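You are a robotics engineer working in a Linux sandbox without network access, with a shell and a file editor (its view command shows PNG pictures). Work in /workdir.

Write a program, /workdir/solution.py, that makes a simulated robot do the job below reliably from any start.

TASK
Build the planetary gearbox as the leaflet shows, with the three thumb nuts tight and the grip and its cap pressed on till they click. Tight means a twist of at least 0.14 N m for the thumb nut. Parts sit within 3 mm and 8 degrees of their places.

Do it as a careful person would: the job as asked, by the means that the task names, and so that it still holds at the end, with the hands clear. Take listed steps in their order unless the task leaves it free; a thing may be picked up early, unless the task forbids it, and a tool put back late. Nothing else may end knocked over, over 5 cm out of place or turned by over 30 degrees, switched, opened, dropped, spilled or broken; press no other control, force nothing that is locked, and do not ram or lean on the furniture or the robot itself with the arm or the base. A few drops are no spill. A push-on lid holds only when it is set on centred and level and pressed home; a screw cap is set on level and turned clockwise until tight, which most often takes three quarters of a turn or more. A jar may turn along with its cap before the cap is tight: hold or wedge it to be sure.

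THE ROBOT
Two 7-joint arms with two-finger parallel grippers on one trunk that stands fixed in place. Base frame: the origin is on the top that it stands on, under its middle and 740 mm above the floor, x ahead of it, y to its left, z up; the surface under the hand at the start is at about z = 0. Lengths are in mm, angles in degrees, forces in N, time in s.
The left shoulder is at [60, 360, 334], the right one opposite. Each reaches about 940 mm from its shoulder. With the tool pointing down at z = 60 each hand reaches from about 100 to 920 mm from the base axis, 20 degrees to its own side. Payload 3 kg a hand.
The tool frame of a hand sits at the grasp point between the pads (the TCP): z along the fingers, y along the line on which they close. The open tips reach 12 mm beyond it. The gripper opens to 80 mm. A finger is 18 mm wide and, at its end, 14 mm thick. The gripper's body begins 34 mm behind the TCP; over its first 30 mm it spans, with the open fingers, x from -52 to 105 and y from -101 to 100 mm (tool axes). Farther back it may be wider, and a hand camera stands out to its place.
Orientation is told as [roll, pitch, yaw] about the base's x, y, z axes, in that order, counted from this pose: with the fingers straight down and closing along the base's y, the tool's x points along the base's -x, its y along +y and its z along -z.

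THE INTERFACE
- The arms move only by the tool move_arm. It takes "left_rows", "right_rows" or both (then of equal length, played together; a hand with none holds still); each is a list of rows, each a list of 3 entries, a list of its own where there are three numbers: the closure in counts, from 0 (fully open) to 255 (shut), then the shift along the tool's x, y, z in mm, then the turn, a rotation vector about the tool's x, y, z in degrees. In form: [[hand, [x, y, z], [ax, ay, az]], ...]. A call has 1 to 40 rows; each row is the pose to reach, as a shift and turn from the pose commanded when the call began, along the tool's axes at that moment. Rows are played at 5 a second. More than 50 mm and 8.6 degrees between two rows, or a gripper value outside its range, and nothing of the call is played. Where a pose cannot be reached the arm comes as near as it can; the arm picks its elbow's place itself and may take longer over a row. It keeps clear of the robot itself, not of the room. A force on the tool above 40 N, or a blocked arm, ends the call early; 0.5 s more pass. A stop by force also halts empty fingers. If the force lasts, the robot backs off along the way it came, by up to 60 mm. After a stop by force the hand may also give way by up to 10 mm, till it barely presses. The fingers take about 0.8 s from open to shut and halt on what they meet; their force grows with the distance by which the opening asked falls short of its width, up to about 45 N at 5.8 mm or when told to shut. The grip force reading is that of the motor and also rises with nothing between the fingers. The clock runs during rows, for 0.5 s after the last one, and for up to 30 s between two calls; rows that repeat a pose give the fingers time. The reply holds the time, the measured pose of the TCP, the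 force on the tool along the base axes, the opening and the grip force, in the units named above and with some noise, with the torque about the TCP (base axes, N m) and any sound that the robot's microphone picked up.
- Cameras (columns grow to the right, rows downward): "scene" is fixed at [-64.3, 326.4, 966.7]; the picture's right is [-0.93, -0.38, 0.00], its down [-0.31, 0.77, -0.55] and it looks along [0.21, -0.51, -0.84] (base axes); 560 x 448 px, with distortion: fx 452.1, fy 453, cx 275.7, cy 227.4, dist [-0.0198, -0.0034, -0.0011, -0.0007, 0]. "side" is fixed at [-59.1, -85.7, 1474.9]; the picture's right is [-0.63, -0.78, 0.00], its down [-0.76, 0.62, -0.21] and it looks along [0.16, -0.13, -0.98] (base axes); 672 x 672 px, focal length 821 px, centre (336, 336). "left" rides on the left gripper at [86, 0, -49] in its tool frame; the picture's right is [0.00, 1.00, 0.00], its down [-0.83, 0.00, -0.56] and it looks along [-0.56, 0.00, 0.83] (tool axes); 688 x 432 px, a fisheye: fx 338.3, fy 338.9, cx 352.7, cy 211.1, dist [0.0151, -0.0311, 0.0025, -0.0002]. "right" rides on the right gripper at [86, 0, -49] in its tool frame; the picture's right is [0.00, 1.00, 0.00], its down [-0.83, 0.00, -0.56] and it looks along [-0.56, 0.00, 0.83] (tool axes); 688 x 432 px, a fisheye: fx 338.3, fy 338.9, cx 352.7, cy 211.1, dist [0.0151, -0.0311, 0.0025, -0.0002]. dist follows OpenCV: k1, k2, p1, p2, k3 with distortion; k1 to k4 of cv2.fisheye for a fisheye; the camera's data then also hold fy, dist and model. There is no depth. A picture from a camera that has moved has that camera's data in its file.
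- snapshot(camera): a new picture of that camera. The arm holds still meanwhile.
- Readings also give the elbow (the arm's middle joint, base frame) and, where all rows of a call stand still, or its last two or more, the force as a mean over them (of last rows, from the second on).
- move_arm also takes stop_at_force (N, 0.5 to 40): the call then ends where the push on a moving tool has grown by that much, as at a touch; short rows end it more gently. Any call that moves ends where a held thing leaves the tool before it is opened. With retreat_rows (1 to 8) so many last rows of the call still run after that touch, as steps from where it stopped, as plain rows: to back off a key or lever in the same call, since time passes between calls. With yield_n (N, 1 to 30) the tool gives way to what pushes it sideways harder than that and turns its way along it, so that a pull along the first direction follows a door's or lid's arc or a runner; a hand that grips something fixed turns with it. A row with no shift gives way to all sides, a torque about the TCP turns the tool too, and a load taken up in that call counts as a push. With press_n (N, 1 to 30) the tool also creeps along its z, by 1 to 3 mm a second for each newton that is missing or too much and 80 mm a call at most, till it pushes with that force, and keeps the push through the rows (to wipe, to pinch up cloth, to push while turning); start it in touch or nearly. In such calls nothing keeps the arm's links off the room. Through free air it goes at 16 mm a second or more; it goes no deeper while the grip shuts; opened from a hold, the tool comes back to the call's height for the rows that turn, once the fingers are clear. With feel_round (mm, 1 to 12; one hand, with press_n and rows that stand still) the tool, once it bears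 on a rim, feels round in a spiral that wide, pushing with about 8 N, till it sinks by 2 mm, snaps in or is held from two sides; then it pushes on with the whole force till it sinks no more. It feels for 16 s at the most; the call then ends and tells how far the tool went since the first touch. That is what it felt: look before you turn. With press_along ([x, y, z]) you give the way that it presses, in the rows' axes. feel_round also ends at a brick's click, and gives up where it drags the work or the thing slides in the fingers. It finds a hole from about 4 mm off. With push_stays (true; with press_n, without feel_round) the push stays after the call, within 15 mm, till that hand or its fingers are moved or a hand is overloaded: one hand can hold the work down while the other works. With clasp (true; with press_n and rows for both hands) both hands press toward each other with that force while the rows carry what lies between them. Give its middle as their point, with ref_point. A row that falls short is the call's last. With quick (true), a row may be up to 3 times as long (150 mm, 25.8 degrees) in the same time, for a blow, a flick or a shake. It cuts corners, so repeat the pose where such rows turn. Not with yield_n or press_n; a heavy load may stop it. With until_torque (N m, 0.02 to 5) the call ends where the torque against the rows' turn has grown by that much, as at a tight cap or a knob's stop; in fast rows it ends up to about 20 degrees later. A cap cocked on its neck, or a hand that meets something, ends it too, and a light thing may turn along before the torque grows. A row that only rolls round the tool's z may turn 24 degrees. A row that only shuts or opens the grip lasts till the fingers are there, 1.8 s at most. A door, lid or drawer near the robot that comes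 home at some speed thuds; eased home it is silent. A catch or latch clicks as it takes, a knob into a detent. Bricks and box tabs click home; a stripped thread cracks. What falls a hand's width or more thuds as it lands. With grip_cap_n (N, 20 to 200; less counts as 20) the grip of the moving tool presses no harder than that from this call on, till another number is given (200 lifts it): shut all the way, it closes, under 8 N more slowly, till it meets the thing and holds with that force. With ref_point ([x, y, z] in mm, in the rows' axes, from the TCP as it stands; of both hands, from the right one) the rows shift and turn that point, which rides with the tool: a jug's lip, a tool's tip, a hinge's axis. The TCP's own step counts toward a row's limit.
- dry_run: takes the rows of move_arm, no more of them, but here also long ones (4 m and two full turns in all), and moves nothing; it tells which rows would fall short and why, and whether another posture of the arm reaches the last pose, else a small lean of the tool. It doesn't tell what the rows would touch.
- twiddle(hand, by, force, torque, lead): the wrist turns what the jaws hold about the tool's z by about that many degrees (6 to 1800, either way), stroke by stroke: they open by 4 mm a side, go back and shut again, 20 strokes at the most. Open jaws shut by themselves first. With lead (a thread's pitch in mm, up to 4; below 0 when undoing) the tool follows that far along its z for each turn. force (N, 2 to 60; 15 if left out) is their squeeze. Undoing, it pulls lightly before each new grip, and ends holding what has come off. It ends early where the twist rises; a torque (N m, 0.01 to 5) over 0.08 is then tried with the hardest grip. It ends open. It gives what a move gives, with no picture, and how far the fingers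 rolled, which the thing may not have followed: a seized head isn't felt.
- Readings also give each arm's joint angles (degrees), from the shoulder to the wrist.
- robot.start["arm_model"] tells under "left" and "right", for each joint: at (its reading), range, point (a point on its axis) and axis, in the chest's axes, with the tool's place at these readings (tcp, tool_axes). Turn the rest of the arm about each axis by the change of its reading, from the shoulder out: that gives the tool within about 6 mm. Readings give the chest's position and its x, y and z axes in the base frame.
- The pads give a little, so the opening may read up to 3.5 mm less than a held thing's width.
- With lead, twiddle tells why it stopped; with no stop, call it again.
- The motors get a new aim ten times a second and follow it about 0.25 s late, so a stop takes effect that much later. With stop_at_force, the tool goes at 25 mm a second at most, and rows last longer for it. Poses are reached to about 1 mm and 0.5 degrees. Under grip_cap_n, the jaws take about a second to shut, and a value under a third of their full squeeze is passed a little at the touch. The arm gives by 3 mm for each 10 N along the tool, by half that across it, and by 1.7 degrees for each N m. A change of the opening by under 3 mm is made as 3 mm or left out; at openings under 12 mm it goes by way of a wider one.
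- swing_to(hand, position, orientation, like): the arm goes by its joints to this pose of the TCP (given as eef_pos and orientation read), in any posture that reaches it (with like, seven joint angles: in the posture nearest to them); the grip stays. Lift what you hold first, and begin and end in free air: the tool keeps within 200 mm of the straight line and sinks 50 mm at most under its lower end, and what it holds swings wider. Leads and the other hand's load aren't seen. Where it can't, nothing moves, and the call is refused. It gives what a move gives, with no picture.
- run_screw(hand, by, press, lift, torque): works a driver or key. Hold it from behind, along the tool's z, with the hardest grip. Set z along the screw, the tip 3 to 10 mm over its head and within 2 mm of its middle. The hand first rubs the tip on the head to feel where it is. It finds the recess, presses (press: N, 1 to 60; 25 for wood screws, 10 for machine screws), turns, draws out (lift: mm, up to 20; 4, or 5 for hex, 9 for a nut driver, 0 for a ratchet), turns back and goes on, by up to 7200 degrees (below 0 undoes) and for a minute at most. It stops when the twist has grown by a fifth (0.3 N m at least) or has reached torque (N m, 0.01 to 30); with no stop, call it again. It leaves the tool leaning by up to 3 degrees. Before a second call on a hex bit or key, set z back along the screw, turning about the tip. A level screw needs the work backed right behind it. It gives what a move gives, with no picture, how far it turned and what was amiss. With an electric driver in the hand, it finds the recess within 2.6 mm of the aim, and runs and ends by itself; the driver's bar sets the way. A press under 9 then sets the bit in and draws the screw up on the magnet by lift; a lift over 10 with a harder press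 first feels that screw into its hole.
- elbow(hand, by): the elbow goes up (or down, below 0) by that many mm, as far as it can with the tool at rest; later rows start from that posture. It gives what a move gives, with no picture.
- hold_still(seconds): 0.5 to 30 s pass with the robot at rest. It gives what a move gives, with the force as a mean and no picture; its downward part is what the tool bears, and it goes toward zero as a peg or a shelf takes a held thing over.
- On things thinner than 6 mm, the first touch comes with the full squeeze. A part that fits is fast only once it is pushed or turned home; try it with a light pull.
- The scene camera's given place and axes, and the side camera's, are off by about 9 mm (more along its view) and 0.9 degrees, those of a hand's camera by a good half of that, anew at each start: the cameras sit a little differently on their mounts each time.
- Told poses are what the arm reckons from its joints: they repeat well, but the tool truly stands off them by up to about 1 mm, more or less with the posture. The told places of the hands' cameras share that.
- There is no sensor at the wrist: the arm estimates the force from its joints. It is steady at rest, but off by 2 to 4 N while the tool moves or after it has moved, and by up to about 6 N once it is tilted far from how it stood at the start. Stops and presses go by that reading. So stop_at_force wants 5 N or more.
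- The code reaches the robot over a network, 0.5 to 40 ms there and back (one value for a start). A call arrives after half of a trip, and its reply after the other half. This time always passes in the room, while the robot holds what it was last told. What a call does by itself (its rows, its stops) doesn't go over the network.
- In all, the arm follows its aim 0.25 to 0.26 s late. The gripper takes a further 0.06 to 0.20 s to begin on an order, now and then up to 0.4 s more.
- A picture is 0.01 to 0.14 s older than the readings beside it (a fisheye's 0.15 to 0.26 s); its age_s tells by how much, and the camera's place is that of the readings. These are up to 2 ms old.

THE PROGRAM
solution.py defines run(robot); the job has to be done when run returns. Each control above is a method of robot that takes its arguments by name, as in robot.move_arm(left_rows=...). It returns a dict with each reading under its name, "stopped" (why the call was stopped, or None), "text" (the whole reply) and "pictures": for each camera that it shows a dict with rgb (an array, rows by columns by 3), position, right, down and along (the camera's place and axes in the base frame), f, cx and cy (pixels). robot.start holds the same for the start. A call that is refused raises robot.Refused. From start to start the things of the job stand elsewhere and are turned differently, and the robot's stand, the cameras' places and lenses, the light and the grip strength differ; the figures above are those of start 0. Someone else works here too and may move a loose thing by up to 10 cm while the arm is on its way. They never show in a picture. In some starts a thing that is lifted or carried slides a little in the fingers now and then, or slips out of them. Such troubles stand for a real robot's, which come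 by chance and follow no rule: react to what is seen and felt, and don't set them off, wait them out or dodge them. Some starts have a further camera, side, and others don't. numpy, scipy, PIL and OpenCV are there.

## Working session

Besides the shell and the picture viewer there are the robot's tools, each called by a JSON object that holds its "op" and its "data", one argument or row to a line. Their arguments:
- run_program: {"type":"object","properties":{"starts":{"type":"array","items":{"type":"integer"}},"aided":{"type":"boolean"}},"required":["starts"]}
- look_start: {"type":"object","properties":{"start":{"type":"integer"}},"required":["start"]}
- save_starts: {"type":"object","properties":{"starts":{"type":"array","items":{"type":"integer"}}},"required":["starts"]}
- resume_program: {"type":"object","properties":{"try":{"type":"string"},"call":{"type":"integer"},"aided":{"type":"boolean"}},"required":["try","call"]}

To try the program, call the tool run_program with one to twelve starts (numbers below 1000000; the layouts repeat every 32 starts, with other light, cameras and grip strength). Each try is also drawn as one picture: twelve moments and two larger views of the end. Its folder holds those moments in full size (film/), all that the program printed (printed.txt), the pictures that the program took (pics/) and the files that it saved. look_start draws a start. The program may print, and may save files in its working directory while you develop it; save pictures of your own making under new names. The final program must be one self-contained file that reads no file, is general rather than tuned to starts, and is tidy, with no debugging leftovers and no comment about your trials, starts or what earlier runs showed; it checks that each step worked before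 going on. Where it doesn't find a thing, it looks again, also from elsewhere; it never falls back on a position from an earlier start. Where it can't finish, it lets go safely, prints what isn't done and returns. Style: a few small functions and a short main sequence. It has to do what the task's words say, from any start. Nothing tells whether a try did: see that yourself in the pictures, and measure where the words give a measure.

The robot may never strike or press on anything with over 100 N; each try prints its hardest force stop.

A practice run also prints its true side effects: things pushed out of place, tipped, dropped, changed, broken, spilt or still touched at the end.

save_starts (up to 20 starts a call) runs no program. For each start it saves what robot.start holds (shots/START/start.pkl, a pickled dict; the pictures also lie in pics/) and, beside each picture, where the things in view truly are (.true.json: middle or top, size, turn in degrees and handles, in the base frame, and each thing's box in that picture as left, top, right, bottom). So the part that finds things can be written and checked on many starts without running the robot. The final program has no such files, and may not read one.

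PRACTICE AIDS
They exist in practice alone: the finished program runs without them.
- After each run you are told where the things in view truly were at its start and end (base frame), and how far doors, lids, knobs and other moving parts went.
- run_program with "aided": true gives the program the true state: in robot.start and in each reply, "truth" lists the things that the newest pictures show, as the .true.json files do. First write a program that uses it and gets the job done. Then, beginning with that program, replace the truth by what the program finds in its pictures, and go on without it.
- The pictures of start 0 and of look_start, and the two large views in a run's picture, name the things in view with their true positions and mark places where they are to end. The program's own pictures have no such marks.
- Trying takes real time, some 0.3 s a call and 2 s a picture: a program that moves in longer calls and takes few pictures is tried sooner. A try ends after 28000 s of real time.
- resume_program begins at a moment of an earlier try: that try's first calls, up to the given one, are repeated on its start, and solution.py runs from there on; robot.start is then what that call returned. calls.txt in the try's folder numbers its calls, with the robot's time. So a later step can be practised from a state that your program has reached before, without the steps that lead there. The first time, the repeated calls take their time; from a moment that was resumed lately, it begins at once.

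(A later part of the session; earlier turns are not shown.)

```bash
cd /workdir/dev; cat s1_basics.py s3_arm.py
```

```text
"""Builds the planetary gearbox of the leaflet with two arms and their hand cameras.

Lengths are in mm and angles in degrees; a pose is a 4 x 4 matrix in the base frame.
"""
import contextlib
import copy
import itertools
from dataclasses import dataclass

import cv2
import numpy as np
from scipy import ndimage
from scipy.optimize import least_squares
from scipy.spatial.transform import Rotation

UP = np.array([0.0, 0.0, 1.0])


class Trouble(Exception):
    """A step did not work out; it may be tried again."""


def frame(position=(0, 0, 0), rotvec=(0, 0, 0)):
    result = np.eye(4)
    result[:3, :3] = Rotation.from_rotvec(rotvec, degrees=True).as_matrix()
    result[:3, 3] = position
    return result


def about(point, rotvec):
    """A turn about a point."""
    return frame(point, rotvec) @ frame(-np.asarray(point))


def turned(pose, period):
    """The pose turned all round about its z, in steps of that size."""
    return np.array([pose @ frame(rotvec=yaw * UP) for yaw in np.arange(0, 360, period)])


def tool_pose(position, yaw=0.0, pitch=0.0, roll=0.0):
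    """The tool's pose for an orientation as the robot tells it."""
    result = frame(position)
    result[:3, :3] = Rotation.from_euler("xyz", [roll, pitch, yaw], degrees=True).as_matrix() * [-1, 1, -1]
    return result


MOUNT = np.array([[0, -0.8269, -0.5623, 86], [1, 0, 0, 0], [0, -0.5623, 0.8269, -49], [0, 0, 0, 1]])


def viewing_pose(eye, target, yaw):
    """The tool's pose that has its camera at the eye, looking at the target, turned by about that yaw."""
    along = np.subtract(target, eye) / length(np.subtract(target, eye))
    down = np.cross(along, polar(1, yaw + 90))
    down /= length(down)
    camera = frame(eye)
    camera[:3, :3] = np.transpose([np.cross(down, along), down, along])
    return camera @ np.linalg.inv(MOUNT)


def carry(pose, points):
    return np.asarray(points, float) @ pose[:3, :3].T + pose[:3, 3]


def polar(radius, angle, height=0.0):
    radius, angle, height = np.broadcast_arrays(radius, np.radians(angle), height)
    return np.stack([radius * np.cos(angle), radius * np.sin(angle), height], -1)


def bearing_of(vector):
    return np.degrees(np.arctan2(vector[..., 1], vector[..., 0]))


def tilt_of(pose):
    return np.degrees(np.arccos(np.clip(pose[..., 2, 2], -1, 1)))


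def mismatch(poses, other):
    """About how far apart two poses are, counting a degree as a millimetre."""
    return np.abs((poses - other) * [60, 60, 60, 1]).max((-2, -1))


def wrap(angle, period=360.0):
    return (angle + period / 2) % period - period / 2


def length(vectors):
    return np.linalg.norm(vectors, axis=-1)


# ---------------------------------------------------------------- one arm

HAND = np.vstack([chain((0, -77, -59), (0, 77, -59), 25, 7), chain((0, -75, -78), (0, 75, -78), 27, 5),
                  chain((-36, -8, -54), (-36, 8, -54), 18, 2), chain((-36, 0, -80), (0, 0, -115), 22, 2),
                  chain((40, 0, -85), (72, 0, -62), 10, 3), (94, 0, -60, 17), chain((0, 0, -245), (0, 0, -135), 47, 4)])
NO_LOAD = np.zeros((0, 4))
PARKED = np.array([0, -25, 0, 95, 0, 110, 0], float)
EASY = np.array([0, 10, 0, 130, 0, 40, 0], float)
POSTURES = [(swivel, 15 + 0.4 * abs(swivel), -swivel, 130, 0, 45) for swivel in (0, 25, -25, 55, -55, 85, -85)] \
    + [(10, 20, 0, 158, 148, 0), (-10, 20, 0, 158, -148, 0)]  # these two turn the wrist over, to reach near the arm's foot


def fingers(opening):
    pads = [chain((x, side * (opening / 2 + 7), 5), (x, side * (opening / 2 + 7), -8), 7, 2)
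            for x in (-3, 3) for side in (-1, 1)]
    knees = [chain((0, side * (opening / 2 + 13), -19), (0, side * (opening / 2 + 17), -29), 11, 2) for side in (-1, 1)]
    return np.vstack(pads + knees)


def hand_zone(opening):
    """The hand as the robot itself reckons it, to keep it off its own body."""
    return np.vstack([chain((0, -72, -58), (0, 72, -58), 32, 7), (85, 0, -70, 24.5), (-18, 0, -54, 36.5),
                      chain((0, -opening / 2 - 8, 2), (0, opening / 2 + 8, 2), 15, 2),
                      chain((0, 0, -247), (0, 0, -135), 37, 4)])


def raised(tools, lift):
    """The tool's poses that much higher; a leaning tool also draws back along its fingers at first."""
    result = np.array(tools)
    result[..., :3, 3] += lift * UP - min(lift, 32) * result[..., :3, 2] * [1, 1, 0]
    return result


def tightness(gaps):
    """The cost of having only these gaps."""
    return 7 * (np.maximum(1 - gaps / AMPLE_GAPS, 0) ** 2).sum(0) + 2 * np.maximum(3 - gaps[2], 0)


class Kinematics:
    """The joints of one arm, and balls round its links."""

    def __init__(self, start, side):
        model, chest = start["arm_model"][side], np.array(start["chest position"])
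        self.zero = np.array(model["at"])
        self.low, self.high = np.array(model["range"]).T
        self.points = point = np.array(model["point"]) + chest
        self.axes = axis = np.array(model["axis"]) / length(np.array(model["axis"]))[:, None]
        self.tool = frame(np.array(model["tcp"]) + chest)
        self.tool[:3, :3] = Rotation.from_matrix(np.transpose(model["tool_axes"])).as_matrix()
        self.shoulder = point[0]
        forearm = axis[4] * np.sign(axis[4] @ (point[3] - point[4]))
        self.body = {0: chain(point[0] - 68 * axis[1], point[0] + 68 * axis[1], 60, 3),
                     1: chain(0.6 * point[0] + 0.4 * point[2], 0.15 * point[0] + 0.85 * point[2], 58, 3),
                     2: chain(point[3] - 55 * axis[3], point[3] + 55 * axis[3], 57, 3),
                     4: np.vstack([chain(point[4] + 300 * forearm, point[4] + 200 * forearm, 57, 3),
                                   chain(point[4] + 140 * forearm + 60 * axis[5], point[4] + 75 * axis[5], 48, 4),
                                   (*point[4], 50)])}

    def motions(self, postures):
        """How each link is carried away from the model's posture: an array [posture, joint, 4, 4]."""
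        angles = np.radians(np.atleast_2d(postures) - self.zero)[..., None, None]
        cross = np.cross(np.eye(3), self.axes[:, None])
        turns = np.eye(3) + np.sin(angles) * cross + (1 - np.cos(angles)) * (cross @ cross)
        result = np.zeros(turns.shape[:2] + (4, 4))
        result[..., :3, :3] = turns
        result[..., :3, 3] = self.points - np.einsum("njab,jb->nja", turns, self.points)
        result[..., 3, 3] = 1
        for joint in range(1, 7):
            result[:, joint] = result[:, joint - 1] @ result[:, joint]
        return result

    def tools(self, postures):
        return self.motions(postures)[:, 6] @ self.tool

    def links(self, postures):
        """Three balls each round the shoulder, upper arm and elbow, then those of the forearm: [posture, ball, 4]."""
        motions = self.motions(postures)
        return np.concatenate([placed(balls, motions[:, joint]) for joint, balls in self.body.items()], 1)

    def slack(self, postures):
        return np.minimum(postures - self.low, self.high - postures)

    def strain(self, postures):
        """Grows near the joints' limits and in twisted postures."""
        cramped = np.maximum([20, 20, 20, 14, 20, 25, 30] - self.slack(postures), 0) / 9
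        return (cramped ** 2).sum(1) + (((postures - EASY) / [200, 120, 70, 400, 60, 200, 150]) ** 2).sum(1)

    def seeds(self, goal):
        """Postures of several kinds that point the arm toward the goal."""
        heading, yaw = self.axes[0, 2] * bearing_of(np.array([goal[:3, 3] - self.shoulder, -goal[:3, 0]]))
        return [[heading + first, *middle, wrap(heading + first + middle[1] - middle[3] - yaw + 45) - 45]
                for first, *middle in POSTURES]

    def solve(self, goals, seeds):
        """Postures near the seeds for these tool poses, and whether each gets there."""
        postures = np.array(seeds, float)
        for _ in range(30):
            motions = self.motions(postures)
            tools = motions[:, 6] @ self.tool
            turn = Rotation.from_matrix(goals[:, :3, :3] @ tools[:, :3, :3].transpose(0, 2, 1)).as_rotvec()
            miss = np.c_[goals[:, :3, 3] - tools[:, :3, 3], 200 * turn]
            axes = np.einsum("njab,jb->nja", motions[..., :3, :3], self.axes)
            points = np.einsum("njab,jb->nja", motions[..., :3, :3], self.points) + motions[..., :3, 3]
            rates = np.concatenate([np.cross(axes, tools[:, None, :3, 3] - points), 200 * axes], -1)
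            rates *= np.where(self.slack(postures) < 2.01, 0.2, 1.0)[..., None]
            normal = rates.transpose(0, 2, 1) @ rates + 30 * np.eye(6)
            step = np.degrees(rates @ np.linalg.solve(normal, miss[..., None]))[..., 0]
            step *= np.minimum(1, 25 / (np.abs(step).max(1, keepdims=True) + 1e-9))
            postures = np.clip(postures + step, self.low + 2, self.high - 2)
        return postures, length(miss) < 0.3


class Arm(Kinematics):
    """Plans and makes the moves of one arm."""

    def __init__(self, robot, side, room):
        super().__init__(robot.start, side)
        self.robot, self.side, self.room = robot, side, room
        self.other = None
        self.reading = robot.start
        self.aim, self.closure = self.pose, 0      # what was last commanded
        self.hover = self.pose[2, 3]               # the height at which the last swing ended
        self.held = None                           # the part in the fingers, placed in the tool's frame
        self.mount, self.base = MOUNT, None        # the camera on the hand, and the base as this arm reckons it
        self.shunned, self.sounds = [], ""         # postures that did not work out, and what was heard
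        self.random = np.random.default_rng(0)

    # ---- readings

    def sensed(self, name):
        return np.array(self.reading[f"{self.side}_{name}"], float)

    @property
    def posture(self):
        return self.sensed("joint angles")

    @property
    def opening(self):
        return float(self.sensed("grip_width"))

    @property
    def pose(self):
        return tool_pose(self.sensed("eef_pos"), *self.sensed("orientation")[::-1])

    @property
    def has_lost(self):
        return self.held is not None and (self.opening < 3 or "left the tool" in (self.reading["stopped"] or ""))

    @property
    def is_parked(self):
        return np.abs(self.posture - PARKED).max() < 10

    # ---- planning

    def hand_gaps(self, tools, opening, load=NO_LOAD):
        """The hand's three least gaps at each of these poses."""
        balls = placed(np.vstack([HAND, fingers(opening), load]), tools)
        return np.array([self.room.furniture_gaps(balls).min(1), self.room.table_gaps(balls).min(1),
                         ball_gaps(placed(hand_zone(opening), tools), self.room.zones).min(1)])

    def gaps(self, postures, opening, other_posture=PARKED, load=NO_LOAD):
        """The whole arm's three least gaps in each of these postures."""
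        tools, links = self.tools(postures), self.links(postures)
        balls = np.concatenate([links, placed(HAND, tools)], 1)
        other = np.vstack([self.other.links(other_posture)[0], placed(HAND, self.other.tools(other_posture))[0]])
        own = length(balls[:, 14:, None, :3] - links[:, None, :6, :3]) - balls[:, 14:, None, 3] - links[:, None, :6, 3]
        robot = [ball_gaps(balls, other).min(1) - 14, ball_gaps(links[:, 6:], self.room.zones).min(1), own.min((1, 2))]
        return np.minimum(self.hand_gaps(tools, opening, load), [
            self.room.furniture_gaps(links).min(1), self.room.table_gaps(links[:, 6:]).min(1), np.min(robot, 0)])

    def options(self, goals, opening=80, lift=0, costs=0.0):
        """Ways to stand at the goals while the other arm is parked, the best first:
        (cost, number of the goal, posture that much above it)."""
        goals, costs = np.array(goals), np.broadcast_to(costs, len(goals))
        gaps = self.hand_gaps(goals, opening)
        numbers = np.argsort(costs + tightness(gaps))
        numbers = numbers[(gaps[:, numbers] > LEAST_GAPS).all(0)][:300]
        if not len(numbers):
            return []
        for height in {min(lift, 15), min(lift, 32), min(lift, 50)}:
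            gaps[:, numbers] = np.minimum(gaps[:, numbers], self.hand_gaps(raised(goals[numbers], height), opening))
        seeds = np.concatenate([self.seeds(goal) for goal in goals[numbers]])
        numbers = np.repeat(numbers, len(POSTURES))
        postures, reached = self.solve(goals[numbers], seeds)
        if not reached.any():
            return []
        numbers, postures = numbers[reached], postures[reached]
        above, fine = self.solve(raised(goals[numbers], lift), postures)
        gaps = np.min([gaps[:, numbers], self.gaps(postures, opening), self.gaps(above, opening)], 0)
        fine &= (gaps > LEAST_GAPS).all(0)
        cost = costs[numbers] + np.maximum(self.strain(postures), self.strain(above)) + tightness(gaps) \
            + length(above - self.posture) / 300 + self.misgivings(above)
        return [(cost[k], numbers[k], above[k]) for k in np.argsort(cost) if fine[k]]

    def misgivings(self, postures):
        """A cost for being near a posture that did not work out, and for having the tool just as it was then."""
        tools = self.tools(postures)
        return sum(10 * (np.abs(postures - shunned).max(1) < 8) + 5 * (mismatch(tools, self.tools(shunned)) < 2)
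                   for shunned in self.shunned)

    def is_free(self, stops, step=3):
        """Whether the way of the joints through these postures is clear; near its ends it may be as tight as they are."""
        postures = np.vstack([np.linspace(a, b, int(np.abs(b - a).max() / step) + 3) for a, b in zip(stops, stops[1:])])
        load = self.held.balls() + (0, 0, 0, self.held.kind.radius / 3) if self.held else NO_LOAD
        gaps = self.gaps(postures, self.opening, self.other.posture, load)
        tips = self.tools(postures)[:, :3, 3]
        need = np.minimum(*(gaps[:, [k]] - 2 + 0.1 * length(tips - tips[k]) for k in (0, -1)))
        return (gaps >= np.minimum(need, TRAVEL_GAPS)).all()

    def byways(self, start, end, count=150):
        """Random ways between two postures by two more: with the tool near the straight line,
        with the joints moving one after another, or with the arm drawn in."""
        spread, ends = np.linspace(0, 1, count)[:, None, None], np.array([start, end])
        shares = np.clip(self.random.uniform([[-0.3], [0.5]], [[0.5], [1.3]], (count, 2, 1)), 0, 1)
        between, (here, there) = (start + shares * (end - start)).reshape(-1, 7), self.tools(ends)[:, :3, 3]
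        goals = self.tools(between)
        aside = (0.3 + spread) * self.random.normal(80 * UP, 50, (count, 2, 3))
        goals[:, :3, 3] = np.vstack(here + shares * (there - here) + aside)
        straight = self.solve(goals, between)[0].reshape(count, 2, 7)
        staggered = start + np.sort(np.clip(self.random.uniform(-1, 2, (count, 2, 7)), 0, 1), 1) * (end - start)
        drawn_in = ends + (PARKED - ends) * [0, 1, 1, 1, 1, 1, 0] * self.random.uniform(0.03, 0.1 + spread, (count, 2, 1))
        drawn_in += spread * self.random.normal(0, 30, (count, 2, 7))
        pairs = np.clip([*straight, *staggered, *drawn_in], self.low + 2, self.high - 2)
        return np.array([[start, *pair, end] for pair in pairs])

    def route(self, end):
        """Postures to go through on a clear way to the given one, as short a way for the tool as can be found."""
        if self.is_free([self.posture, end]):
            return [end]
        for _ in range(3):
            ways = self.byways(self.posture, end)
            postures = np.linspace(ways[:, :-1], ways[:, 1:], 5, axis=2)
            tips = self.tools(postures.reshape(-1, 7))[:, :3, 3].reshape(len(ways), -1, 3)
            for way in ways[np.argsort(length(np.diff(tips, axis=1)).sum(1))]:
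                if self.is_free(way, 15) and self.is_free(way):
                    return way[1:]
        raise Trouble(f"the {self.side} arm has no clear way")

    # ---- moves

    def ask(self, control, **arguments):
        try:
            return getattr(self.robot, control)(**arguments)
        except self.robot.Refused as refusal:
            raise Trouble(f"{control} was refused ({refusal})") from None

    def call(self, control, **arguments):
        """Runs one of the robot's controls; returns why it stopped early, if it did."""
        self.reading = self.ask(control, **arguments)
        self.sounds += self.reading.get("heard") or ""
        return self.reading["stopped"]

    def rows(self, poses):
        changes = np.linalg.inv(self.aim) @ np.array(poses)
        turns = Rotation.from_matrix(changes[:, :3, :3]).as_rotvec(degrees=True)
        rows = [[self.closure, change[:3, 3].tolist(), turn.tolist()] for change, turn in zip(changes, turns)]
        return {f"{self.side}_rows": rows}

    def poses_to(self, goal, step):
        change = np.linalg.inv(self.aim) @ goal
        shift, turn = change[:3, 3], Rotation.from_matrix(change[:3, :3]).as_rotvec(degrees=True)
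        count = int(min(max(length(shift) / step, length(turn) / 8), 39)) + 1
        return [self.aim @ frame(share * shift, share * turn) for share in np.arange(1, count + 1) / count]

    def follow(self, poses, **options):
        stopped = self.call("move_arm", **self.rows(poses), **options)
        self.aim = self.pose if stopped else poses[-1]
        return stopped

    def check_arrival(self):
        """Raises Trouble if the last move was stopped or fell short."""
        if self.reading["stopped"] or mismatch(self.pose, self.aim) > 4:
            self.aim = self.pose
            raise Trouble(self.reading["stopped"] or f"the {self.side} arm fell short")

    def go(self, goal, step=40.0, **options):
        """Goes straight to a pose, in rows of that length."""
        self.follow(self.poses_to(goal, step), **options)
        self.check_arrival()

    def retreat(self):
        """Goes up to the height from which it came down, or as near to that as it reaches."""
        rise = self.hover - self.aim[2, 3]
        if rise > 3:
            if self.follow([raised(self.aim, lift) for lift in np.linspace(0, rise, int(rise / 15) + 2)[1:]]):
                raise Trouble(self.reading["stopped"])
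            with contextlib.suppress(Trouble):
                self.check_arrival()
            self.hover = self.aim[2, 3]

    def feel(self, goal, step, force):
        """Goes toward a pose till it meets something; returns whether it did."""
        stopped = self.follow(self.poses_to(goal, step), stop_at_force=force)
        if self.has_lost:
            raise Trouble(f"the {self.held.kind.name} has left the fingers")
        return bool(stopped)

    def way_down(self, goal, lift=0):
        """Poses from the hand's height down to a goal, or to that much above it."""
        top = max(self.aim[2, 3] - goal[2, 3], lift)
        lifts = np.linspace(top, lift, int((top - lift) / 15) + 2)
        return self.poses_to(raised(goal, top), 15) + [raised(goal, height) for height in lifts[1:]]

    def can_follow(self, poses):
        return "fall short" not in self.ask("dry_run", **self.rows(poses))["text"]

    def hop(self, posture):
        """Goes to a near posture by the joints or, where the robot refuses that, by rows along the same way."""
        goal = self.tools(posture)[0]
        angles = Rotation.from_matrix(goal[:3, :3] * [-1, 1, -1]).as_euler("xyz", degrees=True)
        try:
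            self.call("swing_to", hand=self.side, position=goal[:3, 3].tolist(), orientation=angles.tolist(),
                      like=posture.tolist())
            self.aim = goal
        except Trouble:
            poses = self.tools(np.linspace(self.posture, posture, 41)[1:])
            if not self.can_follow(poses):
                raise
            self.follow(poses)
        self.hover = self.pose[2, 3]
        self.check_arrival()

    def swing(self, end):
        """Goes to a posture through free air, with the other arm parked."""
        if not self.other.is_parked and end is not PARKED:
            self.other.swing(PARKED)
        for stop in self.route(end):
            start = self.posture
            for posture in np.linspace(start, stop, int(np.abs(stop - start).max() / 70) + 2)[1:]:
                self.hop(posture)

    def try_above(self, goal, posture):
        """Swings to a posture above a goal; tells whether it got there and could go on down."""
        try:
            self.swing(posture)
            if self.can_follow(self.way_down(goal)):
                return True
        except Trouble:
            if self.has_lost:
                raise
        self.shunned.append(posture)
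        if self.reading["stopped"]:
            raise Trouble(self.reading["stopped"])
        return False

    def go_above(self, goals, opening=80, lift=0, costs=0.0):
        """Swings to the handiest of these poses, or that much above it, and returns its number."""
        for _ in range(6):
            for _, number, posture in self.options(goals, opening, lift, costs)[:1]:
                if self.try_above(goals[number], posture):
                    return number
        raise Trouble(f"the {self.side} arm can't get there")

    def grip(self, opening):
        self.closure = int(round(255 * (1 - opening / 80)))
        self.follow([self.aim] * 3)

    def let_go(self, opening):
        self.held = None
        self.grip(opening)
        self.retreat()

    def look(self):
        self.call("hold_still", seconds=0.5)
        picture = self.ask("snapshot", camera=self.side)["pictures"][self.side]
        return View(picture, self.pose, self.mount, self.opening)
```

```bash
cd /workdir/dev; cat s6_work.py
```

```text
# ---------------------------------------------------------------- picking up and putting down

LEANS = np.array([-36, -30, -24, -15, 0, 15, 30, 42, 48, 54, 60])
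STEEP_LEANS = np.array([-33, -30, -27, 42, 45, 48, 51, 54])
WIDE_OPEN = 80
DETOUR = 11  # the cost of putting a part down to take it anew


@dataclass(eq=False)
class Grasp:
    cost: float
    arm: Arm
    part: Part
    hold: np.ndarray       # the tool's pose in the part's frame
    width: float           # what the fingers span
    opening: float
    posture: np.ndarray    # above the part
    suits: bool            # whether the part can go straight into its seat when held like this


def leaning(hold, lean):
    """The hold tipped about the line between the pads, with the fingertips as low as they were."""
    angle = np.radians(abs(lean))
    return hold @ frame((6 - 6 * np.cos(angle) - 9 * np.sin(angle)) * UP) @ about(6 * UP, (0, lean, 0))


def lean_cost(lean):
    return np.maximum(lean / 15, -lean / 8)


def landing(kind, held):
    """How best to stand a part that is held like this on the table: the cost, and the tool's pose over the origin."""
    leans = np.arange(-48, 70, 3)
    tools = np.array([tool_pose((0, 0, 0), 0, lean) for lean in leans])
    parts, balls = tools @ held, placed(np.vstack([HAND, fingers(kind.width)]), tools)
    touch = -(kind.hull @ parts[:, 2, :3].T + parts[:, 2, 3]).min(0)
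    drop = np.maximum((balls[..., 3] - balls[..., 2]).max(1) + 1 - touch, 0)
    costs = tilt_of(parts) / 4 + drop
    best = np.argmin(costs + lean_cost(leans))
    return costs[best], frame([*-parts[best, :2, 3], touch[best] + drop[best]]) @ tools[best]


def pinches(part):
    """Holds across a level line through a tipped part, about which the hand can turn it upright."""
    kind = part.kind
    lines = [(carry(pose, [*hold[:2, 3], kind.waist]), pose[:3, :3] @ hold[:3, 1])
             for pose in turned(part.pose, 120 if kind is BRIDGE else 10) for hold in kind.holds[:1 + (kind is BRIDGE)]]
    least, lowest = min(abs(line[2]) for _, line in lines), max(part.heights.min() + 14.5, 15.5)
    return [np.linalg.inv(part.pose) @ tool_pose([*middle[:2], max(middle[2] + 5, lowest)], bearing_of(line) - 90)
            for middle, line in lines if abs(line[2]) < least + 0.05]


def face_pinches(part):
    """Holds by the two faces of a bearing that stands on its rim."""
    return [np.linalg.inv(part.pose) @ tool_pose(carry(part.pose, part.kind.height / 2 * UP) + height * UP, yaw)
            for yaw in bearing_of(part.pose[:3, 2]) + [-90, 90] for height in (7, 13)]


def grasps(bench, part, arm, choices, width, opening, suits=False):
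    """The handiest grasp of these choices (hold, cost), in a list; an empty one if none can be made."""
    if not choices:
        return []
    bench.mind(but=part)
    holds, costs = map(np.array, zip(*choices))
    costs = costs + 0.5 * arm.is_parked + 4 * bench.room.hides(part.middle, part.pose @ holds)
    return [Grasp(cost, arm, part, holds[number], width, opening, posture, suits)
            for cost, number, posture in arm.options(part.pose @ holds, opening, part.kind.lift, costs)[:1]]


def all_round(choices, period):
    return [(hold, cost) for first, cost in choices for hold in turned(np.eye(4), period) @ first]


def detours(bench, part):
    """Grasps after which the part is stood on the table again: leaning ones, for a small part even with only one finger
    reaching in, and for a tipped part those that bring it nearest to upright."""
    def leans(holds, angles=LEANS):
        holds = [(leaning(hold, lean), lean_cost(lean)) for hold in holds for lean in angles]
        return [(hold, cost + landing(kind, np.linalg.inv(hold))[0]) for hold, cost in holds]

    kind = part.kind
    ways = [(all_round(leans(kind.holds), kind.period), kind.width, kind.width + 12)]
    if part.askew:
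        width = kind.width if kind in (RING, BRIDGE) else 2 * kind.radius
        ways = ways[:int(tilt_of(part.pose) < 30)] + [(leans(pinches(part)), width, width + 12 + 6 * (kind is BRIDGE))]
    if kind is BEARING and tilt_of(part.pose) > 75:
        ways.append((leans(face_pinches(part)), kind.height, kind.height + 10))
    if kind in (NUT, CAP):
        choices = ways[-1][0] if part.askew else all_round(leans(kind.holds, STEEP_LEANS), 3)
        shifts = [frame((0, side * ((WIDE_OPEN - kind.width) / 2 - 2.5), 0)) for side in (-1, 1)]
        ways.append(([(hold @ shift, cost + 2) for hold, cost in choices for shift in shifts], kind.width, WIDE_OPEN))
    return [grasp for way in ways for arm in bench.arms for grasp in grasps(bench, part, arm, *way)]


def plan_grasp(bench, parts, seat):
    """The best grasp of one of these parts, if there is any: one that suits the seat, unless a detour is much handier."""
    kind, found, seating = seat.kind, [], {}
    for arm in bench.arms:
        bench.mind(building=True)
        goals = turned(arm.base @ seat.release, kind.period)
        choices = [(hold, 1.5 * cost + (hold - kind.holds[0])[2, 3]) for hold in kind.holds
                   for cost, _, _ in arm.options(goals @ hold, kind.width + 8, seat.lift)[:1]]
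        seating[arm] = min([cost for _, cost in choices], default=np.inf)
        found += [grasp for part in parts if not part.askew
                  for grasp in grasps(bench, part, arm, all_round(choices, kind.period), kind.width, kind.width + 12, True)]
    bench.builder = min(seating, key=seating.get)
    extra = DETOUR + seating[bench.builder]
    if all(grasp.cost > extra + 2 for grasp in found):
        found += [grasp for part in parts for grasp in detours(bench, part)]
    return min(found, key=lambda grasp: grasp.cost + (0 if grasp.suits else extra), default=None)


def room_at(bench, places, kind, floor=0):
    """How much room a part would have at these places on a floor of that height, and a hand there beside the robot."""
    balls, drums = np.c_[places, np.full(len(places), kind.radius)], bench.room.drums
    robot = np.array([(0, 0, 0, 130)] + [(*arm.shoulder[:2], 0, 210) for arm in bench.arms])
    return np.minimum.reduce([drum_gaps(balls, drums[drums[:, 3] > floor] * [1, 1, 1, 9]), ball_gaps(balls, robot),
                              bench.room.leaflet_gaps(places) - kind.radius - 40,
                              630 - abs(places[:, 1] - bench.base[1, 3])])


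def drag(bench, part):
    """Presses the shut fingertips on a part that lies too close to something, and draws it to where it has more room."""
    bench.loose.remove(part)
    bench.stray, kind = part, part.kind
    bench.mind()
    ways = polar(30, np.arange(0, 360, 15))
    room = sum(room_at(bench, part.middle + share * ways, kind, part.heights.min() + 1.5) for share in (0.3, 0.6, 1))
    way, top = ways[np.argmax(room)], carry(part.pose, kind.hull)[part.heights > part.heights.max() - 3].mean(0)
    goals = turned(tool_pose(top + way / 6 + 14 * UP), 15)
    costs = tightness(bench.builder.hand_gaps(frame(way) @ goals, 0))
    arm = min(bench.arms, key=lambda arm: min([option[0] for option in arm.options(goals, 0, kind.lift)], default=np.inf))
    goal = goals[arm.go_above(goals, 0, kind.lift, costs)]
    arm.grip(0)
    arm.follow(arm.way_down(goal, 10))
    if arm.feel(frame(-6 * UP) @ goal, 1, 6):
        arm.follow([frame(-1.5 * UP) @ arm.aim])
        arm.feel(frame(way) @ arm.aim, 5, 15)
    arm.retreat()


def approach(bench, seat):
    """Brings a hand over a loose part for this seat; returns the grasp, set right by a picture from there, and that."""
    kind = seat.kind
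    for _ in range(16):
        parts = bench.find(kind)
        grasp = plan_grasp(bench, parts, seat)
        if not grasp:
            drag(bench, parts[0])
            raise Trouble(f"no hand could take the {kind.name} where it lay")
        arm, planned = grasp.arm, grasp.part
        bench.mind()
        arm.grip(grasp.opening)
        if not arm.try_above(planned.pose @ grasp.hold, grasp.posture):
            continue
        view = arm.look()
        if planned.askew:
            return grasp, view
        bench.loose.remove(planned)
        for part in bench.notice(view, planned.place):
            if part.kind is kind and length(part.place - planned.place) < 6:
                part.pose = min(turned(part.pose, kind.period), key=lambda pose: length(pose[:3, 0] - planned.pose[:3, 0]))
                grasp.part, goal = part, part.pose @ grasp.hold
                bench.mind(but=part)
                if (arm.hand_gaps(goal[None], grasp.opening) > LEAST_GAPS).all() and arm.can_follow(arm.way_down(goal)):
                    return grasp, view
                arm.shunned.append(grasp.posture)
        if kind in bench.missing():
            bench.stray = planned
            arm.shunned.append(grasp.posture)
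    raise Trouble(f"no hand gets at the {kind.name}")


def pick_up(bench, seat):
    """Takes a part for this seat and lifts it; returns the grasp."""
    grasp, view = approach(bench, seat)
    arm, part, kind, goal = grasp.arm, grasp.part, seat.kind, grasp.part.pose @ grasp.hold
    bench.loose.remove(part)
    bench.mind()
    bench.stray = part
    arm.shunned.append(grasp.posture)  # until it has worked
    turning, pivot = 5 * (kind.trials > 1 or part.askew), frame(part.pose[:3, 3])
    arm.follow(arm.way_down(goal, max(part.heights.max() + 18 - goal[2, 3], 10)))
    arm.check_arrival()
    if arm.feel(goal, 4, 10):
        raise Trouble(f"the fingers met something beside the {kind.name}")
    pose, shares = fit([bench.rest_of(view, kind) for view in (view, arm.look())], kind, part.pose,
                       [5, 5, 1, 0, 0, turning], pivot=pivot)
    hidden = bench.room.hides(part.middle, [goal]) or kind is BEARING and tilt_of(part.pose) > 45
    if shares[1] < 0.3 and not hidden:
        raise Trouble(f"the {kind.name} is not between the fingers")
    held = np.linalg.inv(arm.pose) @ (pose if shares[1] >= 0.3 else part.pose)
    if grasp.opening == WIDE_OPEN:
        held[1, 3] = 0
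    arm.grip(0)
    if not -4.5 < arm.opening - grasp.width < (9 if kind is BRIDGE and part.askew else 2):  # its feet are wider
        arm.grip(grasp.opening)
        raise Trouble(f"the fingers did not close on the {kind.name}")
    view = bench.rest_of(arm.look(), kind)
    pose, shares = fit([view], kind, view.tool @ held, [1, 1, 0, 0, 0, turning], pivot=pivot)
    arm.held, bench.stray = Part(kind, np.linalg.inv(view.tool) @ pose, shares[0]), None
    arm.shunned.pop()
    if kind is BEARING:
        arm.go(frame(7 * UP) @ arm.aim)  # straight off its peg
    arm.retreat()
    return grasp


def see_hold(bench, arm):
    """Takes a picture and notes how far the held part has slid and turned in the fingers."""
    kind = arm.held.kind
    view = bench.plain(arm.look(), kind)
    pose, _ = fit([view], kind, view.tool @ arm.held.pose, [0, 0, 5, 0, 0, 0], (20, 10, 4))
    pose, shares = fit([view], kind, pose, [0, 0, 5, 0, 0, 3 * (kind.trials > 1)], (3, 2))
    if shares[0] < 0.5 * arm.held.score:
        raise Trouble(f"the {kind.name} has tipped in the fingers")
    arm.held.pose = np.linalg.inv(view.tool) @ pose


def put_down(bench, arm):
    """Stands the held part, as upright as may be, on a free patch of the table that is easy to get at."""
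    kind, (_, tool) = arm.held.kind, landing(arm.held.kind, arm.held.pose)
    for _ in range(4):
        bench.mind()
        places = table_grid((330, 0), 200, 500)[::12, ::12].reshape(-1, 3)
        places = places[(length(places[:, :2] - arm.shoulder[:2]) < 650)
                        & (places[:, 0] + kind.radius < bench.base[0, 3] + 160)]
        awkward = np.maximum(abs(length(places[:, :2] - bench.builder.shoulder[:2]) - 480) - 130, 0)
        costs = length(places - arm.pose[:3, 3]) / 100 + awkward / 12 \
            - np.minimum(room_at(bench, places, kind), 105 - kind.radius) / 8
        poses, costs = zip(*[(pose, costs[k]) for k in np.argsort(costs)[:15] for pose in turned(frame(places[k]), 30)])
        spot = poses[arm.go_above(np.array(poses) @ tool, arm.opening + 12, kind.lift, costs)]
        bench.notice(arm.look().without([Part(kind, arm.pose @ arm.held.pose)]), spot[:2, 3], 100)
        if room_at(bench, spot[None, :3, 3], kind) > 10:
            break
    if not arm.feel(frame(6 * UP) @ spot @ tool, 3, 10):
        arm.feel(frame(-UP) @ spot @ tool, 1, 6)
    bench.stray = Part(kind, spot)
    arm.let_go(arm.opening + 12)


def free_hands(bench):
    """Lifts the hands out of what they were at, and stands on the table what they still hold."""
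    for arm in bench.arms:
        if arm.has_lost:
            bench.stray, arm.held = Part(arm.held.kind, arm.pose @ arm.held.pose), None
        arm.retreat()
        if arm.held:
            put_down(bench, arm)


# ---------------------------------------------------------------- building in

NUDGES = [(0, 0, 0)] + [(*polar(1.5, angle)[:2], (-1) ** k) for k, angle in enumerate((0, 180, 60, 240, 120, 300))]
ATTEMPTS = 16
THREAD_LEAD, TIGHT = 1.25, 0.22
PUSHES = [(1, 30), (1, 40), (3, 40), (5, 40)]  # the length of the rows, and the force at which they end


def lower(arm, seat, pose):
    """Lowers the held part into its seat; where it is held up, tries again a little to the side.

    A bearing need only get on to its pin: it slides down that by itself.
    """
    kind, hold = seat.kind, np.linalg.inv(arm.held.pose)
    beyond, leeway, force = (0, max(seat.entry - 4 - pose[2, 3], 2.5), 22) if kind is BEARING else (2.5, 2.5, 12)
    arm.go(frame((seat.entry + 6 - pose[2, 3]) * UP) @ pose @ hold)
    for x, y, turn in NUDGES:
        goal = pose @ frame((x, y, 0), np.degrees(1.5 * turn / kind.radius) * (kind.trials > 1) * UP) @ hold
        if x or y:
            arm.feel(frame(3 * UP) @ arm.aim, 3, 30)
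            arm.feel(frame((arm.aim[2, 3] - goal[2, 3]) * UP) @ goal, 3, 30)
        if arm.aim[2, 3] < goal[2, 3] + 4 or not arm.feel(frame(3 * UP) @ goal, 3, force):
            arm.feel(frame(-beyond * UP) @ goal, 1, force - 4)
        if arm.pose[2, 3] < goal[2, 3] + leeway:
            return
    raise Trouble(f"the {kind.name} does not go into its place")


def insert(bench, arm, seat):
    """Carries the held part over its seat, takes aim, lowers it and lets go."""
    kind = seat.kind
    if kind in (RING, BRIDGE):
        see_hold(bench, arm)
    bench.mind(building=True)
    poses = turned(arm.base @ seat.release, kind.period)
    pose = poses[arm.go_above(poses @ np.linalg.inv(arm.held.pose), kind.width + 8, seat.lift)]
    see_hold(bench, arm)
    lower(arm, seat, pose)
    bench.stray = Part(kind, pose)
    arm.let_go(kind.width + 8)


def look_at_seat(bench, arm, seat):
    """Looks at a seat from up to three sides; returns how high the part sits in it, or None if it doesn't."""
    kind, pose = seat.kind, arm.base @ seat.pose
    highest = seat.short * (kind is not BEARING)
    costs = np.maximum(-polar(1, SIGHTS[:, 0]) @ seat.pose[:3, 3], 0) / 10 * (kind is NUT)  # no sun gear behind a nut
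    for view in bench.close_ups([arm], carry(pose, kind.waist * UP), costs=costs):
        seen, shares = fit([bench.plain(view, kind)], kind, frame(highest / 2 * UP) @ pose,
                           [0.5, 0.5, 5, 0, 0, 5 * (kind.trials > 1)], (10, 5, 2))
        off = seen[:3, 3] - pose[:3, 3]
        if shares[0] > 0.4 and length(off[:2]) < (1.8 if kind is RING else 3) and -2.5 < off[2] < highest + 3.5:
            return off[2]
    return None


def over_seat(arm, seat, height):
    """The tool's pose that high over a seat, upright and turned as it is."""
    return tool_pose((arm.base @ seat.pose)[:3, 3] + height * UP, bearing_of(-arm.aim[:3, 0]))


def tighten(bench, arm, seat, rise):
    """Spins a nut down its post and twists it; tells whether it got tight."""
    arm.grip(NUT.width + 8)
    for height in np.maximum(rise + 15.5 - np.arange(5) * 3.5, 17):
        if arm.feel(over_seat(arm, seat, height), 5, 12):
            raise Trouble("the fingers met something beside a thumb nut")
        stopped = arm.call("twiddle", hand=arm.side, by=1800, lead=THREAD_LEAD, torque=TIGHT)
        arm.aim, arm.closure = arm.pose, int(255 * (1 - arm.opening / 80))
        if "torque" in (stopped or ""):
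            arm.retreat()
            if (look_at_seat(bench, arm, seat) or 0) > 3.5:
                raise Trouble("a thumb nut binds before it is down")
            return True
    return False


def press_home(arm, seat):
    """Presses on the part with the shut fingertips, harder each time; tells whether it clicked."""
    top = over_seat(arm, seat, seat.kind.height + 12)
    arm.grip(0)
    for step, force in PUSHES:
        arm.go(frame(6 * UP) @ top)
        arm.feel(frame(-18 * UP) @ top, step, force)
        if "snap" in arm.sounds:
            return True
    return False


def finish(bench, arm, seat):
    """Tells whether the part is in its seat, after making it fast there if it is one that needs that."""
    rise = look_at_seat(bench, arm, seat)
    done = rise is not None
    if done and seat.kind is NUT:
        done = tighten(bench, arm, seat, rise)
    elif done and seat.kind in (GRIP, CAP):
        done = press_home(arm, seat)
    arm.retreat()
    return done


def build(bench, seat):
    """Brings a part into this seat."""
    for arm in bench.arms:
        arm.shunned, arm.sounds = [], ""
    for _ in range(ATTEMPTS):
        if bench.vain_hunts > 2:
            break
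        try:
            free_hands(bench)
            if bench.stray and length(bench.stray.place - (bench.base @ seat.pose)[:2, 3]) < 25 and finish(bench, arm, seat):
                bench.built, bench.stray = bench.built + [seat], None
                return
            grasp = pick_up(bench, seat)
            arm = grasp.arm
            if grasp.suits:
                insert(bench, arm, seat)
        except Trouble as trouble:
            print(f"Trying again, since {trouble}.")
    raise Trouble(f"the {seat.kind.name} could not be brought to its place")


def withdraw(bench):
    """Lets go safely and takes the hands out of the way."""
    for step in (free_hands, free_hands, Bench.park, Bench.park):
        with contextlib.suppress(Trouble):
            step(bench)


def run(robot):
    bench = Bench(robot)
    try:
        bench.survey()
        for seat in SEATS:
            build(bench, seat)
        print("The gearbox is built.")
    except Trouble as trouble:
        print(f"Stopped, since {trouble}. Not done:", ", ".join(seat.kind.name for seat in SEATS[len(bench.built):]))
    withdraw(bench)
```

```bash
cd /workdir/dev; cat s2_room.py s2b_parts.py
```

```text
# ---------------------------------------------------------------- what the arms must keep clear of

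def chain(start, end, radius, count):
    """Balls (x, y, z, radius) in a row."""
    return np.c_[np.linspace(start, end, count), np.full(count, radius)]


def placed(balls, poses):
    """The balls as each of the poses carries them: an array [pose, ball, 4]."""
    centres = balls[:, :3] @ poses[:, :3, :3].transpose(0, 2, 1) + poses[:, None, :3, 3]
    return np.concatenate([centres, np.broadcast_to(balls[:, 3:], centres.shape[:2] + (1,))], -1)


def ball_gaps(balls, others):
    """For each ball, the gap to the nearest of the others."""
    squares = (balls[..., :3] ** 2).sum(-1)[..., None] + (others[:, :3] ** 2).sum(-1) \
        - 2 * balls[..., :3] @ others[:, :3].T
    return (np.sqrt(np.maximum(squares, 0)) - others[:, 3]).min(-1) - balls[..., 3]


def drum_gaps(balls, drums):
    """For each ball, the gap to the nearest of some upright drums (x, y, radius, height)."""
    beside = length(balls[..., None, :2] - drums[:, :2]) - drums[:, 2]
    above = balls[..., None, 2] - drums[:, 3]
    outside = np.hypot(np.maximum(beside, 0), np.maximum(above, 0))
    return (outside + np.minimum(np.maximum(beside, above), 0)).min(-1) - balls[..., 3]


def box_gaps(balls, low, high):
    beyond = np.maximum(low - balls[..., :3], balls[..., :3] - high)
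    return length(np.maximum(beyond, 0)) + np.minimum(beyond.max(-1), 0) - balls[..., 3]


MAST = np.vstack([chain((0, 0, 70), (-170, 0, 1000), 26, 36), chain((-69, 0, 92), (16, 0, 92), 26, 5)])
MAST_PLATE = np.array([[-95, -26, 103], [78, 26, 115]])
MAST_FOOT = [(-3, 0, 51, 53), (-3, 0, 40, 100)]
LEAFLET_SLOPE = np.array([-0.9, 0.0, 0.436])
LEAFLET_HEIGHT, LEAFLET_WIDTH = 265, 420
BACK_WALL, LEFT_WALL, CLUTTER_FROM, CLUTTER_HEIGHT = 430, 850, 280, 75  # counted from the gearbox's base

# Gaps are told in threes: to the furniture, to what stands on the table, and to the zones that the robot keeps out of.
LEAST_GAPS, AMPLE_GAPS, TRAVEL_GAPS = np.array([[0, 0, -3.5], [20, 9, 25], [35, 18, 18]])[..., None]


class Room:
    """The walls, the clutter along the table's far edge, the leaflet, the robot's fixed parts and what lies about."""

    def __init__(self, shoulders):
        self.middle = np.array([290.0, -200.0, 0.0])  # of the base; till that is seen, the walls are taken to be near
        self.leaflet, self.leaflet_reach = frame((430, 0, 0)), 600.0
        self.drums = np.zeros((1, 4))
        self.feet, self.zones = np.array(MAST_FOOT), MAST
        for x, y, _ in shoulders:
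            inward = y - 6 * np.sign(y)
            self.feet = np.vstack([self.feet, (x, y, 74, 60), (x, y, 64, 140), (x - 70, y, 96, 25), (x - 55, y, 80, 100)])
            self.zones = np.vstack([self.zones, chain((x + 6, inward, 70), (x + 6, inward, 129), 96, 3),
                                    chain((x - 75, y, 72), (x - 35, (y + inward) / 2, 71), 94, 2),
                                    chain((x, y, 181), (x, y, 300), 70, 4)])

    def leaflet_gaps(self, points):
        depth, aside, height = np.moveaxis(carry(np.linalg.inv(self.leaflet), points), -1, 0)
        return np.maximum.reduce([LEAFLET_SLOPE[0] * depth + LEAFLET_SLOPE[2] * height,
                                  height - LEAFLET_HEIGHT, abs(aside) - self.leaflet_reach])

    def furniture_gaps(self, balls):
        x, y, z, radius = np.moveaxis(balls - np.r_[self.middle, 0], -1, 0)
        clutter = np.maximum(CLUTTER_FROM - x, z - CLUTTER_HEIGHT)
        return np.minimum.reduce([BACK_WALL - x, LEFT_WALL - y, self.leaflet_gaps(balls[..., :3]), clutter]) - radius

    def table_gaps(self, balls):
        return np.minimum.reduce([3 * (balls[..., 2] - balls[..., 3]), box_gaps(balls, *MAST_PLATE),
                                  drum_gaps(balls, np.vstack([self.drums, self.feet]))])

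    def hides(self, point, tools):
        """For each of these poses of a hand, whether what stands on the table may hide a point from its camera."""
        eyes = (np.array(tools) @ MOUNT)[:, :3, 3]
        sight = np.linspace(eyes, eyes + 0.8 * (point - eyes), 12, axis=1)
        return (drum_gaps(np.insert(sight, 3, 3, axis=2), self.drums) < 0).any(1) | (eyes[:, 2] < 30)


# ---------------------------------------------------------------- the parts, as sets of convex solids

def block(x, y, z):
    return np.array(np.meshgrid(x, y, z), float).reshape(3, -1).T


def drum(*rims, at=(0, 0, 0)):
    """A round solid through these rims (radius, height)."""
    return np.vstack([polar(radius, np.arange(0, 360, 10), height) for radius, height in rims]) + at


def around(count, *solids):
    return [carry(frame(rotvec=360 * k / count * UP), solid) for k in range(count) for solid in solids]


def hoop(inner, outer, heights, count):
    return around(count, np.vstack([polar(r, np.array([-180, 0, 180]) / count, z) for r in (inner, outer) for z in heights]))


def tooth(*sections):
    """A gear's tooth through these sections (radius, half its width), from root to tip; both its ends are ridged."""
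    flanks = [block([radius], (-half, half), (2.3, 11.6)) for radius, half in sections]
    return np.vstack(flanks + [block([sections[0][0], sections[1][0]], [0], (0, 14.2))])


@dataclass(eq=False)
class Kind:
    name: str
    hue: str
    solids: list
    radius: float
    height: float
    waist: float           # the height at which it shows widest from above
    blob: tuple            # the inner and outer radius of its colour there
    holds: tuple = ()      # the tool's poses for holding it, in its own frame
    width: float = 0       # what the fingers span then
    period: float = 15     # it looks the same when turned by this
    trials: int = 1        # how many turns to try within the period; 1 for what is round
    rests: tuple = (0,)    # the heights at which its underside may lie
    drums: tuple = ()      # upright drums (x, y, radius, height) that enclose it
    hidden: tuple = ()     # solids that don't have its colour

    def __post_init__(self):
        self.drums = self.drums or [(0, 0, self.radius, self.height)]
        self.hull = np.vstack(self.solids + list(self.hidden))
        self.berth = max(16, 0.7 * self.radius)  # the room to leave between it and the posts when it is carried
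        self.lift = 54 + self.berth


def from_above(*heights):
    return [tool_pose(height * UP) for height in heights]


GEAR = [drum((17, 0), (17, 14))] + around(12, tooth((16, 3.2), (21.2, 2.2), (23.8, 0.7)))
LUG = carry(frame(rotvec=45 * UP), block((80, 103.7), (-9.8, 9.8), (1, 4)))
LOBE = np.vstack([block([21], (-6.3, 6.3), (15.3, 26.4)), block([23.9], (-2.4, 2.4), (15.3, 26.4))])
SPOKE = [drum((11.1, 18), (11.1, 26), at=(42, 0, 0)), drum((6.6, 0), (6.6, 18), at=(42, 0, 0)),
         block((0, 42), (-7.3, 7.3), (18, 26))]

PLATE = Kind("base plate", "black", [drum((85.5, 1), (85.5, 14.7))], 86, 15, 12, (0, 85))
BASE = Kind("base", "black", PLATE.solids + around(4, LUG), 104, 60, 12, (0, 85))
BEARING = Kind("bearing", "pink", hoop(6.1, 9.1, [7], 18), 11, 7, 7, (5, 9), from_above(8.5, 14), 22, rests=(15, 0),
               hidden=[drum((11, 0), (11, 7))])
RACE = Kind("bearing", "grey", [drum((9.1, 0), (10.8, 0.7), (10.8, 6.3), (9.1, 7))], 11, 7, 3.5, (0, 9))  # one on its rim
SUN = Kind("sun gear", "yellow", GEAR + [drum((8.9, 14), (8.9, 32.5)), drum((5.9, 32), (5.9, 43.7), (4.9, 44.7))],
           24, 45, 9, (0, 20), from_above(28), 18, period=30, trials=6, drums=[(0, 0, 24, 14), (0, 0, 9, 45)])
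PLANET = Kind("planet gear", "teal", GEAR + [drum((12.9, 14), (12.9, 23.8))],
              24, 24, 11, (0, 20), from_above(27.5), 26, period=30, trials=6, drums=[(0, 0, 24, 14), (0, 0, 13, 24)])
RING = Kind("ring gear", "orange", hoop(67, 77, (0, 14.7), 36) + around(36, tooth((68, 4.5), (63.4, 2.7), (60.5, 1.2))),
            77, 15, 10, (64, 77), [tool_pose(polar(68.7, 5, 18), yaw) for yaw in (95, -85)], 16.7, period=10, trials=5,
            drums=[(x, y, 10, 15) for x, y, _ in polar(68.5, np.arange(0, 360, 10))])
BRIDGE = Kind("bridge", "white", [drum((17.1, 18), (17.1, 26))] + around(3, *SPOKE),
              53, 26, 25, (10, 17), [tool_pose((24.7, 0, 30.5), yaw) for yaw in (0, 180)], 14.6, period=120, trials=20,
              drums=[(0, 0, 17, 26)] + [(x, y, 11, 26) for r in (24, 42) for x, y, _ in polar(r, [0, 120, 240])])
NUT = Kind("thumb nut", "yellow", [drum((11.9, 4), (12.4, 4.5), (12.4, 13.4), (11.9, 14)), drum((7.8, 0), (7.8, 5))],
           12.5, 14, 9, (0, 12), from_above(15.5), 24.6)
GRIP = Kind("grip", "red",
            [drum((23.1, 15.3), (23.1, 26.4)), drum((10, 0), (10, 16)), drum((6, 26), (6, 35))] + around(12, LOBE),
            24, 35, 22, (0, 23), from_above(28.5), 47.8, period=30, trials=6, drums=[(0, 0, 24, 27), (0, 0, 6, 35)])
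CAP = Kind("cap", "black", [drum((10.9, 0), (10.9, 10.9), (7.4, 14.4))], 11, 15, 8, (0, 11), from_above(15.5), 22)
COUNTS = {RING: 1, BRIDGE: 1, GRIP: 1, SUN: 1, PLANET: 3, BEARING: 4, NUT: 3, CAP: 1}


@dataclass(eq=False)
class Part:
    kind: Kind
    pose: np.ndarray
    score: float = 1.0
    distance: float = 0.0  # from which it was seen
    askew: bool = False    # it is tipped, or lies on something

    @property
    def place(self):
        return self.pose[:2, 3]

    @property
    def middle(self):
        return carry(self.pose, self.kind.waist * UP)

    @property
    def heights(self):
        return carry(self.pose, self.kind.hull)[:, 2]

    @property
    def lies_flat(self):
        return any(abs(self.heights - self.kind.hull[:, 2] - rest).max() < 3.5 for rest in self.kind.rests)

    def shows_at(self, point):
        return self.score > 0.7 and length(self.middle - point) < 45 + self.kind.radius and self.heights.min() > -4

    def drums(self):
        if self.askew:
            return [(x, y, radius, z + radius) for x, y, z, radius in self.balls()]
        return [(*carry(self.pose, (x, y, 0))[:2], radius, self.pose[2, 3] + height)
                for x, y, radius, height in self.kind.drums]

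    def balls(self):
        balls = [(x, y, z, radius) for x, y, radius, height in self.kind.drums
                 for z in (0.6 * radius, max(height - radius, 0.6 * radius))]
        return placed(np.array(balls), self.pose[None])[0]


@dataclass(eq=False)
class Seat:
    kind: Kind
    pose: np.ndarray       # in the base's frame
    entry: float           # the height of the part's underside where it first meets something
    short: float = 0       # lowering ends this much above its place

    @property
    def release(self):
        return frame(self.short * UP) @ self.pose

    @property
    def lift(self):
        """From there up to where it is clear of the posts and all else."""
        return max(self.entry, 60) + self.kind.berth - self.release[2, 3]


POSTS = polar(42, [0, 120, 240])
SEATS = ([Seat(BEARING, frame(14.5 * UP), 22, 3.5)] + [Seat(BEARING, frame(post + 14.5 * UP), 60, 12) for post in POSTS]
         + [Seat(SUN, frame(13.7 * UP), 22)] + [Seat(PLANET, frame(post + 13.7 * UP, 15 * UP), 60) for post in POSTS]
         + [Seat(RING, frame(12 * UP), 28), Seat(BRIDGE, frame(21 * UP), 60)]
         + [Seat(NUT, frame(post + 47.3 * UP), 60, 7.2) for post in POSTS]
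         + [Seat(GRIP, frame(48 * UP), 59, 1.3), Seat(CAP, frame(74.8 * UP), 83, 1.3)])
```

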